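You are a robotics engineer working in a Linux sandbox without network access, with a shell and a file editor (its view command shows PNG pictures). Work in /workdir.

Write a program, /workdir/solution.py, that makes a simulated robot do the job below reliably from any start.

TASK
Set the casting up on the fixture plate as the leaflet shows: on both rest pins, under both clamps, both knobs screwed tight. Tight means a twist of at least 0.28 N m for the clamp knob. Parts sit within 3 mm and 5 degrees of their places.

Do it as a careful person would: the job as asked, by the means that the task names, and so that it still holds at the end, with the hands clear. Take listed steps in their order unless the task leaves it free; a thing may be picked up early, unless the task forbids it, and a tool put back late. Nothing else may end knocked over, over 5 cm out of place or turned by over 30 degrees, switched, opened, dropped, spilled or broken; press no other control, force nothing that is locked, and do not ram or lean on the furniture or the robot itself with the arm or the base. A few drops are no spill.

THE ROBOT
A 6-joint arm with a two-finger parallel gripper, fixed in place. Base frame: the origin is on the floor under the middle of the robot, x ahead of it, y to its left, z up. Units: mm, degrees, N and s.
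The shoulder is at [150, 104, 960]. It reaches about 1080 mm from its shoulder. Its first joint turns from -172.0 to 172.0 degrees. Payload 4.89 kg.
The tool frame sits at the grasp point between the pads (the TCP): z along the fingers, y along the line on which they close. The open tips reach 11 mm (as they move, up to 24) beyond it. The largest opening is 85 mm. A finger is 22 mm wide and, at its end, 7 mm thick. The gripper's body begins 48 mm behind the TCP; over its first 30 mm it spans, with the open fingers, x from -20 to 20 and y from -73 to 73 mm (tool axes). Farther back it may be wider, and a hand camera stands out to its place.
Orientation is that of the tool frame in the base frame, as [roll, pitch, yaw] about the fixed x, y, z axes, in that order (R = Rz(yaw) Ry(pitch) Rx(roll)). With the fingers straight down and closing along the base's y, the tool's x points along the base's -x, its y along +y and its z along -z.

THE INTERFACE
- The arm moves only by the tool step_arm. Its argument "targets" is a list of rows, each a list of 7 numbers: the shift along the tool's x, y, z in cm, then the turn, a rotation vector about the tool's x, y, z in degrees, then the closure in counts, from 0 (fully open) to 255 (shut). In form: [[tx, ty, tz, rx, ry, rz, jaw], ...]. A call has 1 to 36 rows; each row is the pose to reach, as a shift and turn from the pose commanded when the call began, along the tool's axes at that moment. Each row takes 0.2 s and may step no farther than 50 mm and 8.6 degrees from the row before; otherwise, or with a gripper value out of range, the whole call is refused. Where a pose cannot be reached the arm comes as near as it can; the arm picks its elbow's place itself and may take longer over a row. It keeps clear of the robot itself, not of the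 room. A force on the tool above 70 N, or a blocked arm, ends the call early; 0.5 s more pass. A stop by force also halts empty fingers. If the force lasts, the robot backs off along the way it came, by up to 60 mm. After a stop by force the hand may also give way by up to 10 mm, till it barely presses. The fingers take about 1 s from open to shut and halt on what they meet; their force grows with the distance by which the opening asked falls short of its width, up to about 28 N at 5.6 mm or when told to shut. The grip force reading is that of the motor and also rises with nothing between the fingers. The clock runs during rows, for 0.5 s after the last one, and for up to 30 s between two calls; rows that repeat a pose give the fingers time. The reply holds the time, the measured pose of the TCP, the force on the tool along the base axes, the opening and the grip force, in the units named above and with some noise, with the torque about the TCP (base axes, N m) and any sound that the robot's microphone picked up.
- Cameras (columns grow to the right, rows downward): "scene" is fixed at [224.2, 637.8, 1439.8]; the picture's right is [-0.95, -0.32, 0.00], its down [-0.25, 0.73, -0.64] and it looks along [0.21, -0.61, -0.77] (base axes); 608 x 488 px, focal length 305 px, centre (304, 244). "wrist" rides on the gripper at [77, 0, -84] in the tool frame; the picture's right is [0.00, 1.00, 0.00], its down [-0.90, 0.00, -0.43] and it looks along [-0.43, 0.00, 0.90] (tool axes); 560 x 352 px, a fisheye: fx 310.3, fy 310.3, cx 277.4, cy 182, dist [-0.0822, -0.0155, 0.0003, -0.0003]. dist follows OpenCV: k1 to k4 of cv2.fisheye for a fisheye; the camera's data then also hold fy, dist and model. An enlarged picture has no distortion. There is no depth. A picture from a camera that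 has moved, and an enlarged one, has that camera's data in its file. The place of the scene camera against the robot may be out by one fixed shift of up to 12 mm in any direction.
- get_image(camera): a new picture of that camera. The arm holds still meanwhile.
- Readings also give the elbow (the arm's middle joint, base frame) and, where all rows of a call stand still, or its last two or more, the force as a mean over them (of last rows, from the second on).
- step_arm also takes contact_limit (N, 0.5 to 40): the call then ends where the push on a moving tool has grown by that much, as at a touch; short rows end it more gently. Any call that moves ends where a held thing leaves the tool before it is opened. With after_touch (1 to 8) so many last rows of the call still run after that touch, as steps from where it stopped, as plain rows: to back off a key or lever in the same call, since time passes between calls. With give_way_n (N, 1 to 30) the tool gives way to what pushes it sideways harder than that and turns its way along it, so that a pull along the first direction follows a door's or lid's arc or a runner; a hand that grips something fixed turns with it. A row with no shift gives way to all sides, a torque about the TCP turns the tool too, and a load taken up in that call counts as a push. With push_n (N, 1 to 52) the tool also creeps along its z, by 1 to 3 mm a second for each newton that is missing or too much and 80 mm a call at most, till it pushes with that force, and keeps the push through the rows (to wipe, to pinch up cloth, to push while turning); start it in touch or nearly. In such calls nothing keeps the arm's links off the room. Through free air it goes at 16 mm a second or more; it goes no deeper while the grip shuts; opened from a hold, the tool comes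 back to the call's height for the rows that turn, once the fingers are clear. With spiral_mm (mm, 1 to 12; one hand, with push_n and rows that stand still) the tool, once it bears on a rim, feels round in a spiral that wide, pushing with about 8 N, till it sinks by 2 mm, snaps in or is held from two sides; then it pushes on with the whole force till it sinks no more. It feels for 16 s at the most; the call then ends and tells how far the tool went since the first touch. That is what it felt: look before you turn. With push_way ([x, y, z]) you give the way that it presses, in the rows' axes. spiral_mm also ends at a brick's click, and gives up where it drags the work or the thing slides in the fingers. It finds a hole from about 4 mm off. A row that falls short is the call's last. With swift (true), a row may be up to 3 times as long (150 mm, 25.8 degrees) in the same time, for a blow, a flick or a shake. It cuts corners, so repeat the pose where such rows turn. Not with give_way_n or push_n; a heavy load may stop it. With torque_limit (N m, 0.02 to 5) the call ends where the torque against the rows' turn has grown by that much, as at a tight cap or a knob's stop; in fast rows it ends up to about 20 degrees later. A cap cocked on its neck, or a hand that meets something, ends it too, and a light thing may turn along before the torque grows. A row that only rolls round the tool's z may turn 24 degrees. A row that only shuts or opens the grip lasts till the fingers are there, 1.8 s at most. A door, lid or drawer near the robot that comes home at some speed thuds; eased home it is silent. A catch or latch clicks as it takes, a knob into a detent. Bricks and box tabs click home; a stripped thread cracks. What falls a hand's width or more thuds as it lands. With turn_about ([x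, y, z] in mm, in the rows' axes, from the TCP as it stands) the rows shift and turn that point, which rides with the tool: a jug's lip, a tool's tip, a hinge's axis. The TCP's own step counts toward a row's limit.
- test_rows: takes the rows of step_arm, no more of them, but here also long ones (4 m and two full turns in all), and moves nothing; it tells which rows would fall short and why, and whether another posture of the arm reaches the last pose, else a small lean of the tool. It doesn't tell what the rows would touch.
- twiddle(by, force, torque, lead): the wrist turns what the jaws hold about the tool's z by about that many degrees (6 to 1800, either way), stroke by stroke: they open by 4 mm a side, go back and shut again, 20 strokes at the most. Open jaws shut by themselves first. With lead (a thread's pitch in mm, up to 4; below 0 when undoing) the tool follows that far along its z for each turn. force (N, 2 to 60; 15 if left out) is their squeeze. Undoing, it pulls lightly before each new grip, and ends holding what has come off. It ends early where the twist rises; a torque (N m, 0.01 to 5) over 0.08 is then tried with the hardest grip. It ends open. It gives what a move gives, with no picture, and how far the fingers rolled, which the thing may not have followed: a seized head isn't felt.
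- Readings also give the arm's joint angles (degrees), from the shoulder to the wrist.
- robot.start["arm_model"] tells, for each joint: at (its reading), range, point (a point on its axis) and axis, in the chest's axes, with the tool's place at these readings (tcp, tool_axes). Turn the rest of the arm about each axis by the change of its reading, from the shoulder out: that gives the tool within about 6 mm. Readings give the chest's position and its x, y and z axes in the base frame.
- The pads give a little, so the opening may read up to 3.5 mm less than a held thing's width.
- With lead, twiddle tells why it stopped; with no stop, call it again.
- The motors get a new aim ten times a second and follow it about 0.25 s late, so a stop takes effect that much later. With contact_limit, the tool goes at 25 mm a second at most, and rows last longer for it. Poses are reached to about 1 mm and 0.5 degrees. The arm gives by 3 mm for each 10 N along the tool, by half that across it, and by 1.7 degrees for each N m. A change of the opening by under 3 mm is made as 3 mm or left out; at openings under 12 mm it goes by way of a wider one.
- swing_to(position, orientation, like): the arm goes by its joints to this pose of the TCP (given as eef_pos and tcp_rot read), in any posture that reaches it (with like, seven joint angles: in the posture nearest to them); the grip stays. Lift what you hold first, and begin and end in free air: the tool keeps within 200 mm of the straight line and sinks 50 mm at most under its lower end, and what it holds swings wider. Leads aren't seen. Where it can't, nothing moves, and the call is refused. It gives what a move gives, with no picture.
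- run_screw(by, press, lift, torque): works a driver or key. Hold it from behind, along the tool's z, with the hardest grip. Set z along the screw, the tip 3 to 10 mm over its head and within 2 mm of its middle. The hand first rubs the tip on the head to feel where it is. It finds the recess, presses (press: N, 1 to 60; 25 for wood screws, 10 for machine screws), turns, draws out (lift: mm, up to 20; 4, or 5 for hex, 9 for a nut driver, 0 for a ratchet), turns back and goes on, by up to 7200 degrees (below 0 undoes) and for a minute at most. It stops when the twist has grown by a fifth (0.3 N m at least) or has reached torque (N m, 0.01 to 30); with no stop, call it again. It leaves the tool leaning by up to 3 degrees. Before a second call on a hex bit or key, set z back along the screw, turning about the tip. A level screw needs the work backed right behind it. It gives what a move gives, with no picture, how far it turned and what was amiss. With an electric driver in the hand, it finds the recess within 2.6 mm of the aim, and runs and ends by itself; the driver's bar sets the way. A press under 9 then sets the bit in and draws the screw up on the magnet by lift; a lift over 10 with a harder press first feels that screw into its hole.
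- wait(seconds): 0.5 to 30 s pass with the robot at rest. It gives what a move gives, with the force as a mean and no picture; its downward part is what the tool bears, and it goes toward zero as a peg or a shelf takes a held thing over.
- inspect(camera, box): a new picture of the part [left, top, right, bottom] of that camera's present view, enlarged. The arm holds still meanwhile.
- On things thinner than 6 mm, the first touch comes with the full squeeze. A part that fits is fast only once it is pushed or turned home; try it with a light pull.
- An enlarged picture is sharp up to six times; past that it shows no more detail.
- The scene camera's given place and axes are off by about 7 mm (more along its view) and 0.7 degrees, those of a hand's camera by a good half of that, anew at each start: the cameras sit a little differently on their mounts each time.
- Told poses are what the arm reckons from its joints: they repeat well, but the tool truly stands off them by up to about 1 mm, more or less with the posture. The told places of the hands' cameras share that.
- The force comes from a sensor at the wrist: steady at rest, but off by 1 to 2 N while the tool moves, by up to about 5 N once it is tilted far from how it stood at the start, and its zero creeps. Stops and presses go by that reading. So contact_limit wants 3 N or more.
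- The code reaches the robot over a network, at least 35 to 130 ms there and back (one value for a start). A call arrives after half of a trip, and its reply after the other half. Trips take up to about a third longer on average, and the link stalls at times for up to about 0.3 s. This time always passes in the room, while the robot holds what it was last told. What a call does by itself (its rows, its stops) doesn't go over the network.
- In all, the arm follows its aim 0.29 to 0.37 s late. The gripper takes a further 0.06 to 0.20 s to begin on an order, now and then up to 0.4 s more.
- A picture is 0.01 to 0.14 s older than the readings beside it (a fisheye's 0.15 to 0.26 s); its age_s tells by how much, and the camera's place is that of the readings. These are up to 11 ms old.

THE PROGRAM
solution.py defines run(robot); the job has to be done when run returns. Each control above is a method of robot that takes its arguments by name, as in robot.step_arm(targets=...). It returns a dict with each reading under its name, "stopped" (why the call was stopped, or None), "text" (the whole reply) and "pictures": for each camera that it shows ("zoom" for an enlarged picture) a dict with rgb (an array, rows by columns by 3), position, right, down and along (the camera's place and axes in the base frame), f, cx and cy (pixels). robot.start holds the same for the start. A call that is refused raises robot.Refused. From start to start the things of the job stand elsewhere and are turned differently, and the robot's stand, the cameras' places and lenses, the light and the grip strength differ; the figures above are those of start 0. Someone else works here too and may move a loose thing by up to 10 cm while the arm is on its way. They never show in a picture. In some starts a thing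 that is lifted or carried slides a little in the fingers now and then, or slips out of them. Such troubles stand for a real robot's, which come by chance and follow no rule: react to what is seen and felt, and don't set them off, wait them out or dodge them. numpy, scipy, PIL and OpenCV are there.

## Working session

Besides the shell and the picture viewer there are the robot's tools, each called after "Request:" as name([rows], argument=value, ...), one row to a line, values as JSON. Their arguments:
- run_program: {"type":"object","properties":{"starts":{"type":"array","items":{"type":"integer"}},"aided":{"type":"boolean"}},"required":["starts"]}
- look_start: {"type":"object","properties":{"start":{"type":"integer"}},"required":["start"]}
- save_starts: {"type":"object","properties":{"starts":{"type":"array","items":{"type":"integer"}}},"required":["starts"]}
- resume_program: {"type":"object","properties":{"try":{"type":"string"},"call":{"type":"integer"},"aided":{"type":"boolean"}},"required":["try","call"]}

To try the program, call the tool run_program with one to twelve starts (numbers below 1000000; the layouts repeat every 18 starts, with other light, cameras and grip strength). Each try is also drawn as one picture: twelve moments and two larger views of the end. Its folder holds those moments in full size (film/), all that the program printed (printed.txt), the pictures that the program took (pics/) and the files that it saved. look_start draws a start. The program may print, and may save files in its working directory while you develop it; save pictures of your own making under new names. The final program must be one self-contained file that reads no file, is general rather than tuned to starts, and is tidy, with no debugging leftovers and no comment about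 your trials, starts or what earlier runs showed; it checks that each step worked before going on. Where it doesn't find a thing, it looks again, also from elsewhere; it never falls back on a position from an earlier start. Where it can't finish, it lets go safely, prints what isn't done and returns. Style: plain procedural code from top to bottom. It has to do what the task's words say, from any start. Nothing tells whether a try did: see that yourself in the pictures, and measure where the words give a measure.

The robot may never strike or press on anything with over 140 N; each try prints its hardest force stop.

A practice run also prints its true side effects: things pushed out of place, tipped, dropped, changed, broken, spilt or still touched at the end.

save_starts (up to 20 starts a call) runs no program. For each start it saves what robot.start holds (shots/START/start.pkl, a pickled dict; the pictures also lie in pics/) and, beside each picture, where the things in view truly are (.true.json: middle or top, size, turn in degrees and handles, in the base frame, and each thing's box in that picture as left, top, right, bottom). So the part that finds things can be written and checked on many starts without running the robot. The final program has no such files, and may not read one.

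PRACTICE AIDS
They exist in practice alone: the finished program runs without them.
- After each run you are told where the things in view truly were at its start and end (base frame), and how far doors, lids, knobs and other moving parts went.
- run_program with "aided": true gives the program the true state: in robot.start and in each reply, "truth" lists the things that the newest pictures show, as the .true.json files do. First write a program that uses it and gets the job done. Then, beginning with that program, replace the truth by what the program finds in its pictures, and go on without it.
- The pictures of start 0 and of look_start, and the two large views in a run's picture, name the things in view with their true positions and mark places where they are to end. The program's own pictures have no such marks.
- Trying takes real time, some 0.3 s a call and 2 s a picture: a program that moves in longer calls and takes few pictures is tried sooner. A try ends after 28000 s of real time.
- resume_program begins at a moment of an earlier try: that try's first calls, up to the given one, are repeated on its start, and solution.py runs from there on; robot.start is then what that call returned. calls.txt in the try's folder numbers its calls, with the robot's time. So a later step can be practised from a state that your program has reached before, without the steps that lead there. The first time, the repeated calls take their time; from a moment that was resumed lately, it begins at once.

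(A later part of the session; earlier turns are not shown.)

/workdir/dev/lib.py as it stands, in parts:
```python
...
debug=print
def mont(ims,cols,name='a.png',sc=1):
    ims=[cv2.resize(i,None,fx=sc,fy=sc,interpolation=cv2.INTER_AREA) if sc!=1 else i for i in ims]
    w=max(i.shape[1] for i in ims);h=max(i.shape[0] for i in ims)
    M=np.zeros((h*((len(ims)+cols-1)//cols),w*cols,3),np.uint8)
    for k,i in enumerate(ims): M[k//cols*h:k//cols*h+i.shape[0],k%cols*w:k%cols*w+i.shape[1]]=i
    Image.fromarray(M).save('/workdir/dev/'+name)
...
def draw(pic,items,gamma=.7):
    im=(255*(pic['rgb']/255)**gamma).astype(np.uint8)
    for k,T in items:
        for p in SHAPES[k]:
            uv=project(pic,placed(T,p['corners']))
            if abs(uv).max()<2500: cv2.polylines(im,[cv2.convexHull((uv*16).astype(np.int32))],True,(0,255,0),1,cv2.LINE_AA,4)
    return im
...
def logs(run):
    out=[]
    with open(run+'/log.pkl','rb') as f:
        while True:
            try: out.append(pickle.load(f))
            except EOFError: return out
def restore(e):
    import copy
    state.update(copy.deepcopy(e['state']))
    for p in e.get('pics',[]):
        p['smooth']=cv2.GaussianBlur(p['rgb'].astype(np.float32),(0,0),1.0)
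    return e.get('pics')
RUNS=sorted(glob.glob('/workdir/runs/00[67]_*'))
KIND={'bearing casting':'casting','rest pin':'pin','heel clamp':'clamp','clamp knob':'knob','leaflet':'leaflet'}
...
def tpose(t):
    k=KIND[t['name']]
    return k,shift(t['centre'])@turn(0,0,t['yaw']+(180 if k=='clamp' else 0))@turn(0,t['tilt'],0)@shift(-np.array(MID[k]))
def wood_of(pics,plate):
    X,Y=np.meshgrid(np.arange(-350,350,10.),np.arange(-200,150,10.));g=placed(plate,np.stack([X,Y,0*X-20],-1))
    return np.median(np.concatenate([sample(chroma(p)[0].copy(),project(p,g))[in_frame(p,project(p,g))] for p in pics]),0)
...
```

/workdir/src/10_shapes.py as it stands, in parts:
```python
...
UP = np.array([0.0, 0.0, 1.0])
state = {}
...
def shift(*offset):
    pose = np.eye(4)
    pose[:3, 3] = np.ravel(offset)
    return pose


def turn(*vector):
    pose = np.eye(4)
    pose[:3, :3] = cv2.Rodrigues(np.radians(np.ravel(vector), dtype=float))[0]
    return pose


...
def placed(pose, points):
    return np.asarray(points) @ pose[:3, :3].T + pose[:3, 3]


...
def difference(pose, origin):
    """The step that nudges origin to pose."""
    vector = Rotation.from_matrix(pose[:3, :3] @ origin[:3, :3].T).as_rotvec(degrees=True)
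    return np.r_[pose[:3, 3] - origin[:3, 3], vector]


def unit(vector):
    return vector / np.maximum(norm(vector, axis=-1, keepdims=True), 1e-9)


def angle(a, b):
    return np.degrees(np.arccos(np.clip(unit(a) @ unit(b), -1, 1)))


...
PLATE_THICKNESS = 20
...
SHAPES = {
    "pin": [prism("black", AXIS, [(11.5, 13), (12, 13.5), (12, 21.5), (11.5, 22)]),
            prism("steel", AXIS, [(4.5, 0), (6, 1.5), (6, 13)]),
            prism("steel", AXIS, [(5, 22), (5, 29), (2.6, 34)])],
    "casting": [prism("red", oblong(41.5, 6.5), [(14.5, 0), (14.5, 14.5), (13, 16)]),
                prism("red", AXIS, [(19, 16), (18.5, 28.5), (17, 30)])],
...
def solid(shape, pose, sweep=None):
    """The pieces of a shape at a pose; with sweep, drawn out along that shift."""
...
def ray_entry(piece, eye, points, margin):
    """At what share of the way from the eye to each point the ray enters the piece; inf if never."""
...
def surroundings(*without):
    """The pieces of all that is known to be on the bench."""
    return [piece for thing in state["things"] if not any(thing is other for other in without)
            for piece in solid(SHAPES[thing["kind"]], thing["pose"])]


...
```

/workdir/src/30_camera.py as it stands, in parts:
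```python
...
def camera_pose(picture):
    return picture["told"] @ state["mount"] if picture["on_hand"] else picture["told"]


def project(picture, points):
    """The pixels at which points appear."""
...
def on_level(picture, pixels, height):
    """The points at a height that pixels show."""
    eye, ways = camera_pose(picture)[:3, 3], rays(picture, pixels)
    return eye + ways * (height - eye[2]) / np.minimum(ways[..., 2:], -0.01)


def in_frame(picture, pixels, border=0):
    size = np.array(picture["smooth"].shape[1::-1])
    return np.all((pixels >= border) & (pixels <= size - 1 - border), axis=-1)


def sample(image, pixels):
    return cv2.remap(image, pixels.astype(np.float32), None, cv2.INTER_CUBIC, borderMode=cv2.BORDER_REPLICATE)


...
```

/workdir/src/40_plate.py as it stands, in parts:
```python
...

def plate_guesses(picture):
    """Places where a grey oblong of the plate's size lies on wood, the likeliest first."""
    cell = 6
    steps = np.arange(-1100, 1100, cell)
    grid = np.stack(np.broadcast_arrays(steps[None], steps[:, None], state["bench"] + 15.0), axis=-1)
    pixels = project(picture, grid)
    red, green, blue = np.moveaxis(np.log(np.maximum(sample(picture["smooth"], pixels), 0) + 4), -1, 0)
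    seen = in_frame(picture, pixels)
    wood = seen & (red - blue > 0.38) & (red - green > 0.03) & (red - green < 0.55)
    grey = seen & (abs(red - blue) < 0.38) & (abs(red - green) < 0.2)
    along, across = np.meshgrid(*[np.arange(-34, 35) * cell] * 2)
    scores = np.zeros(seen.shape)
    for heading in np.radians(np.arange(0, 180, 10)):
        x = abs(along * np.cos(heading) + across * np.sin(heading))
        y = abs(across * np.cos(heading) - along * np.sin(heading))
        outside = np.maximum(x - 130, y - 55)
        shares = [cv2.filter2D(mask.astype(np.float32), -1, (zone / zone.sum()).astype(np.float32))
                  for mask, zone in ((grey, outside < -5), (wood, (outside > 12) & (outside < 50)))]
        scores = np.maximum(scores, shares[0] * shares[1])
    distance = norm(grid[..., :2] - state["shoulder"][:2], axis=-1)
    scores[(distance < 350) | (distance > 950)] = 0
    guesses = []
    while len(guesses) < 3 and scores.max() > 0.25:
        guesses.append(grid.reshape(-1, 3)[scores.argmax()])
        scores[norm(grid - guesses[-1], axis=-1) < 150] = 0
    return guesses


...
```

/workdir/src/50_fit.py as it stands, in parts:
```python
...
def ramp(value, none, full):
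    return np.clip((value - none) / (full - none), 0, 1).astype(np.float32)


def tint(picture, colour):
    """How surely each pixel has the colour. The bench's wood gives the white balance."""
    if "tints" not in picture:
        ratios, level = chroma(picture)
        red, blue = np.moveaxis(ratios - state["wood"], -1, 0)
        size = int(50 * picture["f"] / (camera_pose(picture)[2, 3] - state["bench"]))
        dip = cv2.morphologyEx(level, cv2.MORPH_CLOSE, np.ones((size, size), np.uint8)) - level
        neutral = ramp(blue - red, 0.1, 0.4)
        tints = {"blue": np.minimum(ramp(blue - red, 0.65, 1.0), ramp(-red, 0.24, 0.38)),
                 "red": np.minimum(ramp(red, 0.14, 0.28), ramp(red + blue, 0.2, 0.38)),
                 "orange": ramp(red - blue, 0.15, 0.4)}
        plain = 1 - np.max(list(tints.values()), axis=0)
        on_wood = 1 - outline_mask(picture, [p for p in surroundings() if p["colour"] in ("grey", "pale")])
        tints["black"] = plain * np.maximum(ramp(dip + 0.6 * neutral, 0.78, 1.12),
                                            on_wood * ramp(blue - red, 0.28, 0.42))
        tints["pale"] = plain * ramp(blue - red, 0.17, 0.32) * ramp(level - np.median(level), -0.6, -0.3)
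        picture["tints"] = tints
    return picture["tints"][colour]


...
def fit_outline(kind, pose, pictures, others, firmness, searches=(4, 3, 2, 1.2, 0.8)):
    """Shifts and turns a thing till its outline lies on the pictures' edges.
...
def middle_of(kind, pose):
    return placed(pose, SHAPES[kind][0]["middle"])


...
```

```bash
cd /workdir; python - <<'E'
p='/workdir/src/40_plate.py';s=open(p).read()
a=s.index('def plate_guesses');b=s.index('    distance = norm(grid')
s=s[:a]+'''def level_grid(half_x, half_y, cell):
    xs, ys = (np.arange(-(half // cell), half // cell + 1) * cell for half in (half_x, half_y))
    return np.stack(np.broadcast_arrays(xs[None], ys[:, None], 0.0), axis=-1)


def zone_share(image, zone):
    """The image's mean over the zone, laid round each of its cells in turn."""
    return cv2.filter2D(image.astype(np.float32), -1, (zone / zone.sum()).astype(np.float32))


def plate_guesses(picture):
    """Places where a grey oblong of the plate's size lies on wood, the likeliest first."""
    grid = level_grid(1100, 1100, 6) + (state["bench"] + 15) * UP
    pixels = project(picture, grid)
    red, green, blue = np.moveaxis(np.log(np.maximum(sample(picture["smooth"], pixels), 0) + 4), -1, 0)
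    seen = in_frame(picture, pixels)
    wood = seen & (red - blue > 0.38) & (red - green > 0.03) & (red - green < 0.55)
    grey = seen & (abs(red - blue) < 0.38) & (abs(red - green) < 0.2)
    scores = np.zeros(seen.shape)
    for heading in range(0, 180, 10):
        outside = (abs(placed(turn(0, 0, heading), level_grid(204, 204, 6)))[..., :2] - [130, 55]).max(-1)
        scores = np.maximum(scores, zone_share(grey, outside < -5) * zone_share(wood, abs(outside - 31) < 19))
'''+s[b:]
open(p,'w').write(s)
E
cat >> src/60_look.py <<'E'
def find_furniture(pictures, plate):
    """The leaflet and the two pale racks, as far as the pictures show them."""
    bench = plate @ shift(0, 0, -PLATE_THICKNESS)
    grid, found = level_grid(480, 360, 4), []
    known = solid(SHAPES["plate"], plate)
    for kind, height, half_x, half_y in (("leaflet", 0, 210, 30), ("rack", 15, 55, 18), ("bar", 25, 55, 11)):
        points = placed(bench, grid + height * UP).reshape(-1, 3)
        pale, weight = 0, 1e-3
        for picture in pictures:
            eye, pixels = camera_pose(picture)[:3, 3], project(picture, points)
            hidden = np.any([ray_entry(piece, eye, points, 3) < 2 for piece in known + picture["fingers"]], 0)
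            seen = (in_frame(picture, pixels) * ~hidden * unit(eye - points)[:, 2] ** 4).reshape(grid.shape[:2])
            pale += seen * (2 * sample(tint(picture, "pale"), pixels.reshape(*grid.shape[:2], 2)) - 1)
            weight += seen
        matches = []
        for heading in range(-45, 46, 3) if kind == "leaflet" else range(0, 180, 6):
            x, y, _ = np.moveaxis(placed(turn(0, 0, -heading), level_grid(half_x + 40, half_x + 40, 4)), -1, 0)
            middle = half_y if kind == "leaflet" else 0
            outside = np.maximum(abs(x) - half_x, abs(y - middle) - half_y)
            border = (abs(outside - 10) < 7) & (y < (middle or np.inf))
            scores = zone_share(pale / weight, outside < 0) - zone_share(pale / weight, border)
            matches.append((scores.max(), heading, scores.argmax()))
        score, heading, cell = max(matches)
        pose = bench @ shift(grid.reshape(-1, 3)[cell]) @ turn(0, 0, heading)
        pose, support = fit_outline(kind, pose, pictures, known, FLAT_ON_BENCH, (8, 5, 3, 2))
        debug(kind, round(score, 2), round(support, 2), difference(inv(plate) @ pose, np.eye(4)))  # DEBUG
        if score > 0.7:
            found.append({"kind": kind, "pose": pose})
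            known = known + solid(SHAPES[kind], pose)
    return found


FLAT_ON_BENCH = np.diag([0.05, 0.05, 100, 100, 100, 0.05])


def strange_spots(picture, colour, plate):
    """Spots on the bench at which the picture shows a colour that nothing known explains."""
    eye = camera_pose(picture)[:3, 3]
    pixels = np.argwhere(tint(picture, colour) > 0.5)[:, ::-1]
    points = on_level(picture, pixels, state["bench"])
    slab = solid(SHAPES["plate"], plate)[0]
    masking = [(piece, 5) for piece in picture["fingers"]] + [
        (piece, 2.5) for thing in state["things"] for piece in solid(SHAPES[thing["kind"]], thing["pose"])
        if piece["colour"] == colour or thing["kind"] == "leaflet" or (colour == "black" and piece["colour"] != "grey")]
    strange = np.all([ray_entry(piece, eye, points, margin) > 2 for piece, margin in masking], axis=0)
    ground = eye[2] + (state["bench"] - eye[2]) * np.minimum(ray_entry(slab, eye, points, 0), 1)
    if colour == "black":
        strange &= abs(ground - slab["middle"][2]) > PLATE_THICKNESS / 2 - 0.1
    mask = np.zeros(picture["smooth"].shape[:2], np.uint8)
    mask[pixels[strange, 1], pixels[strange, 0]] = 1
    mask = cv2.morphologyEx(mask, cv2.MORPH_CLOSE, np.ones((3, 3), np.uint8))
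    count, labels = cv2.connectedComponents(mask)
    labels, depths = (image[pixels[:, 1], pixels[:, 0]] for image in (labels, cv2.distanceTransform(mask, cv2.DIST_L2, 3)))
    spots = []
    for label in range(1, count):
        own = labels == label
        for pixel in (pixels[own].mean(0), pixels[own][depths[own].argmax()]):
            spot = on_level(picture, pixel, ground[own].mean() + 17)
            size = norm(spot - eye) / picture["f"]
            if (220 < own.sum() * size ** 2 < 6000 and depths[own].max() * size > 5
                    and angle(eye - spot, UP) < 55 and on_bench(picture, spot)):
                spots.append(spot)
    return spots


def on_bench(picture, spot):
    """Whether the picture shows wood, or things that are known, round most of the spot."""
    ring = np.array([placed(turn(0, 0, way), [radius, 0, 0]) for way in range(0, 360, 10) for radius in (45, 70)])
    ring += [*spot[:2], state["bench"]]
    eye, pixels = camera_pose(picture)[:3, 3], project(picture, ring)
    seen = in_frame(picture, pixels) & np.all([ray_entry(piece, eye, ring, 3) > 2 for piece in picture["fingers"]], 0)
    known = np.any([ray_entry(piece, eye, ring, 3) < 2 for piece in surroundings()], 0)
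    return seen.any() and np.mean((known | (sample(tint(picture, "wood"), pixels[None])[0] > 0.5))[seen]) > 0.55


E
python - <<'E'
p='/workdir/src/50_fit.py';s=open(p).read()
s=s.replace('''        picture["tints"] = tints''','''        tints["wood"] = ramp(np.hypot(1.5 * red, blue), 0.3, 0.18)
        picture["tints"] = tints''')
open(p,'w').write(s)
E
cd dev; cat > t_wide.py <<'E'
from lib import *
from multiprocessing import Pool
cv2.setNumThreads(1)
def one(r):
    global debug
    out=[];debug=lambda *a: out.append(' '.join(map(str,a)))
    e=[e for e in logs(r) if e['tag']=='wide'][0];pics=restore(e);plate=state['things'][0]['pose'];state['wood']=wood_of(pics,plate)
    t=time.time();state['things']+=find_furniture(pics,plate);t1=time.time()-t
    for p in pics: p.pop('tints')
    ims=[draw(p,[(t['kind'],t['pose']) for t in state['things'][1:]]) for p in pics]
    tr=[(KIND[t['name']],middle_of(*tpose(t)) if 'pin' not in t['name'] else np.array(t['centre'])) for t in e['truth'] if t['name']!='leaflet']
    best=[99]*len(tr);false=0
    for c in ('red','blue','black'):
        for p,im in zip(pics,ims):
            for s in strange_spots(p,c,plate):
                d=[norm(s-x) if SHAPES[k][0]['colour']==c else 999 for k,x in tr];i=np.argmin(d);best[i]=min(best[i],d[i]);false+=d[i]>45
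                cv2.circle(im,tuple(project(p,s).astype(int).tolist()),3 if d[i]<45 else 12,(255,255,0) if d[i]<45 else (255,0,255),1)
    lf=[tpose(t)[1] for t in e['truth'] if t['name']=='leaflet']
    print(r[-8:],'|'.join(out),'\n    ',difference(state['things'][1]['pose'],lf[0]) if lf else '',np.round(best),false,round(t1,1),round(time.time()-t,1))
    return ims if false or max(best)>15 else []
ims=sum(Pool(2).map(one,RUNS),[])
if ims: mont(ims[:15],3)
E
export OMP_NUM_THREADS=1 OPENBLAS_NUM_THREADS=1; python t_wide.py | sed 's/  */ /g'
```

```text
leaflet 1.7 0.68 [-55.43 202.32 -20. 0. 0. -1.63]
rack 1.91 0.45 [-219.24 91.46 -20. 0. 0. -0.33]
bar 1.97 0.65 [186.79 10.57 -20. 0. -0. 89.66]
_start10 
 [-0.45 2.14 0.28 0. 0. 0.39] [35. 1. 9. 6. 3. 4. 4.] 6 0.8 1.0
leaflet 1.72 0.79 [-17.66 220.19 -20. 0. -0. -2.25]
rack 1.9 0.57 [-219.39 91.01 -20. 0. 0. -0.01]
bar 1.98 0.77 [185.64 9.99 -20. -0. -0. 89.84]
_start17 
 [ 0.41 3.44 0.67 0. -0. 0.23] [20. 2. 10. 2. 5. 4. 3.] 8 0.8 1.0
leaflet 1.69 0.78 [-43.68 188.74 -20. 0. 0. 2.12]
rack 1.91 0.44 [-220.23 91.21 -20. 0. 0. -1.09]
bar 1.96 0.76 [185.47 9.58 -20. -0. -0. 90.01]
7_start1 
 [-0.45 3.61 1.32 0. 0. -0.6 ] [12. 1. 9. 2. 11. 3. 3.] 8 0.8 1.0
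leaflet 1.79 0.88 [ 86.78 194.71 -20. -0. 0. 2.08]
rack 1.91 0.77 [-219.77 90.32 -20. 0. 0. -0.14]
bar 1.91 0.84 [185.62 9.17 -20. -0. -0. 90.1 ]
_start11 
 [-0.63 1.13 -1.22 -0. 0. 0.02] [10. 1. 19. 3. 4. 4. 2.] 7 0.8 1.0
leaflet 1.78 0.79 [ 23.74 222.8 -20. -0. -0. -9.64]
rack 1.91 0.46 [-220.04 90.79 -20. 0. 0. -0.53]
bar 1.95 0.76 [186.2 9.33 -20. -0. -0. 89.88]
_start16 
 [ 3.53 -0.1 0.92 -0. -0. -0.81] [14. 1. 3. 1. 5. 4. 4.] 4 0.8 1.0
leaflet 1.84 0.74 [-49.44 168.11 -20. 0. 0. -0.87]
rack 1.91 0.8 [-220.13 91.17 -20. 0. 0. -0.1 ]
bar 1.67 0.67 [185.95 10.55 -20. -0. -0. 89.51]
_start22 
 [ 1.87 1.95 0.05 0. -0. -0.42] [13. 1. 11. 5. 15. 4. 4.] 8 0.8 1.0
leaflet 1.76 0.84 [-87.6 214. -20. 0. 0. -6.71]
rack 1.9 0.8 [-219.43 90.33 -20. -0. 0. -0.1 ]
bar 1.93 0.75 [186.15 9.85 -20. -0. -0. 89.64]
7_start7 
 [ 0.21 3.39 0.11 0. 0. -0.12] [10. 1. 3. 1. 15. 4. 4.] 7 0.8 1.0
leaflet 1.9 0.85 [-25.45 189.57 -20. 0. -0. 0.93]
rack 1.9 0.88 [-219.99 90.51 -20. -0. 0. 0.11]
bar 1.83 0.86 [185.82 9.31 -20. -0. -0. 90.14]
7_start8 
 [-1.39 2.08 0.82 0. -0. 0.17] [11. 2. 12. 1. 9. 3. 3.] 12 0.8 1.0
leaflet 1.9 0.73 [-49.55 168.08 -20. -0. 0. -0.65]
rack 1.92 0.81 [-219.99 90.46 -20. 0. 0. 0.04]
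bar 1.7 0.82 [185.81 10.47 -20. -0. -0. 90.18]
6_start4 
 [ 0.07 2.62 0.27 0. 0. -0.18] [20. 1. 12. 6. 15. 4. 4.] 8 0.8 1.0
leaflet 1.72 0.81 [ -8.49 189.5 -20. 0. -0. 1.21]
rack 1.9 0.62 [-219.53 90.36 -20. -0. 0. -0.02]
bar 1.98 0.9 [185.95 10.09 -20. -0. -0. 90.06]
7_start0 
 [ 3.87 1.18 0.19 -0. -0. 0. ] [10. 1. 8. 1. 10. 4. 4.] 6 0.8 1.0
leaflet 1.64 0.86 [-116.17 166.87 -20. -0. -0. -9.11]
rack 1.91 0.64 [-219.4 89.87 -20. 0. 0. -0.21]
bar 1.94 0.85 [185.86 8.56 -20. -0. -0. 89.79]
_start13 
 [-0.43 0.25 0.8 -0. -0. -0.06] [9. 2. 9. 1. 3. 3. 3.] 14 0.8 1.0
leaflet 1.82 0.82 [127.47 194.41 -20. 0. -0. 6.1 ]
rack 1.92 0.86 [-219.63 90.39 -20. -0. 0. -0.12]
bar 1.88 0.92 [185.94 9.05 -20. -0. 0. 90.08]
_start14 
 [ 0.92 1.74 0.12 0. -0. 0.23] [10. 5. 3. 1. 9. 4. 4.] 8 0.8 1.0
leaflet 1.69 0.76 [132.23 187.74 -20. 0. -0. 15.79]
rack 1.89 0.7 [-219.68 90.09 -20. -0. 0. -0.09]
bar 1.88 0.84 [185.99 8.72 -20. -0. -0. 90.11]
7_start5 
 [ 1.09 0.17 -0.61 0. 0. 0.03] [9. 1. 4. 1. 4. 5. 5.] 8 0.8 1.0
leaflet 1.76 0.84 [-19.94 214.43 -20. 0. -0. 0.43]
rack 1.88 0.7 [-220.17 90.39 -20. -0. 0. -0.1 ]
bar 1.91 0.71 [185.1 10.19 -20. -0. -0. 89.78]
7_start6 
 [ 1.02 3.12 -0.08 -0. -0. 0.35] [20. 1. 13. 1. 7. 4. 4.] 14 0.8 1.0
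leaflet 1.71 0.86 [-51.51 216.78 -20. 0. 0. 4.1 ]
rack 1.92 0.62 [-219.98 90.28 -20. 0. 0. -0.17]
bar 1.9 0.83 [186.16 9.58 -20. 0. 0. 89.78]
7_start9 
 [ 1.7 -3.41 -0.25 -0. -0. -0.36] [12. 2. 15. 1. 7. 4. 4.] 9 0.8 1.0
```

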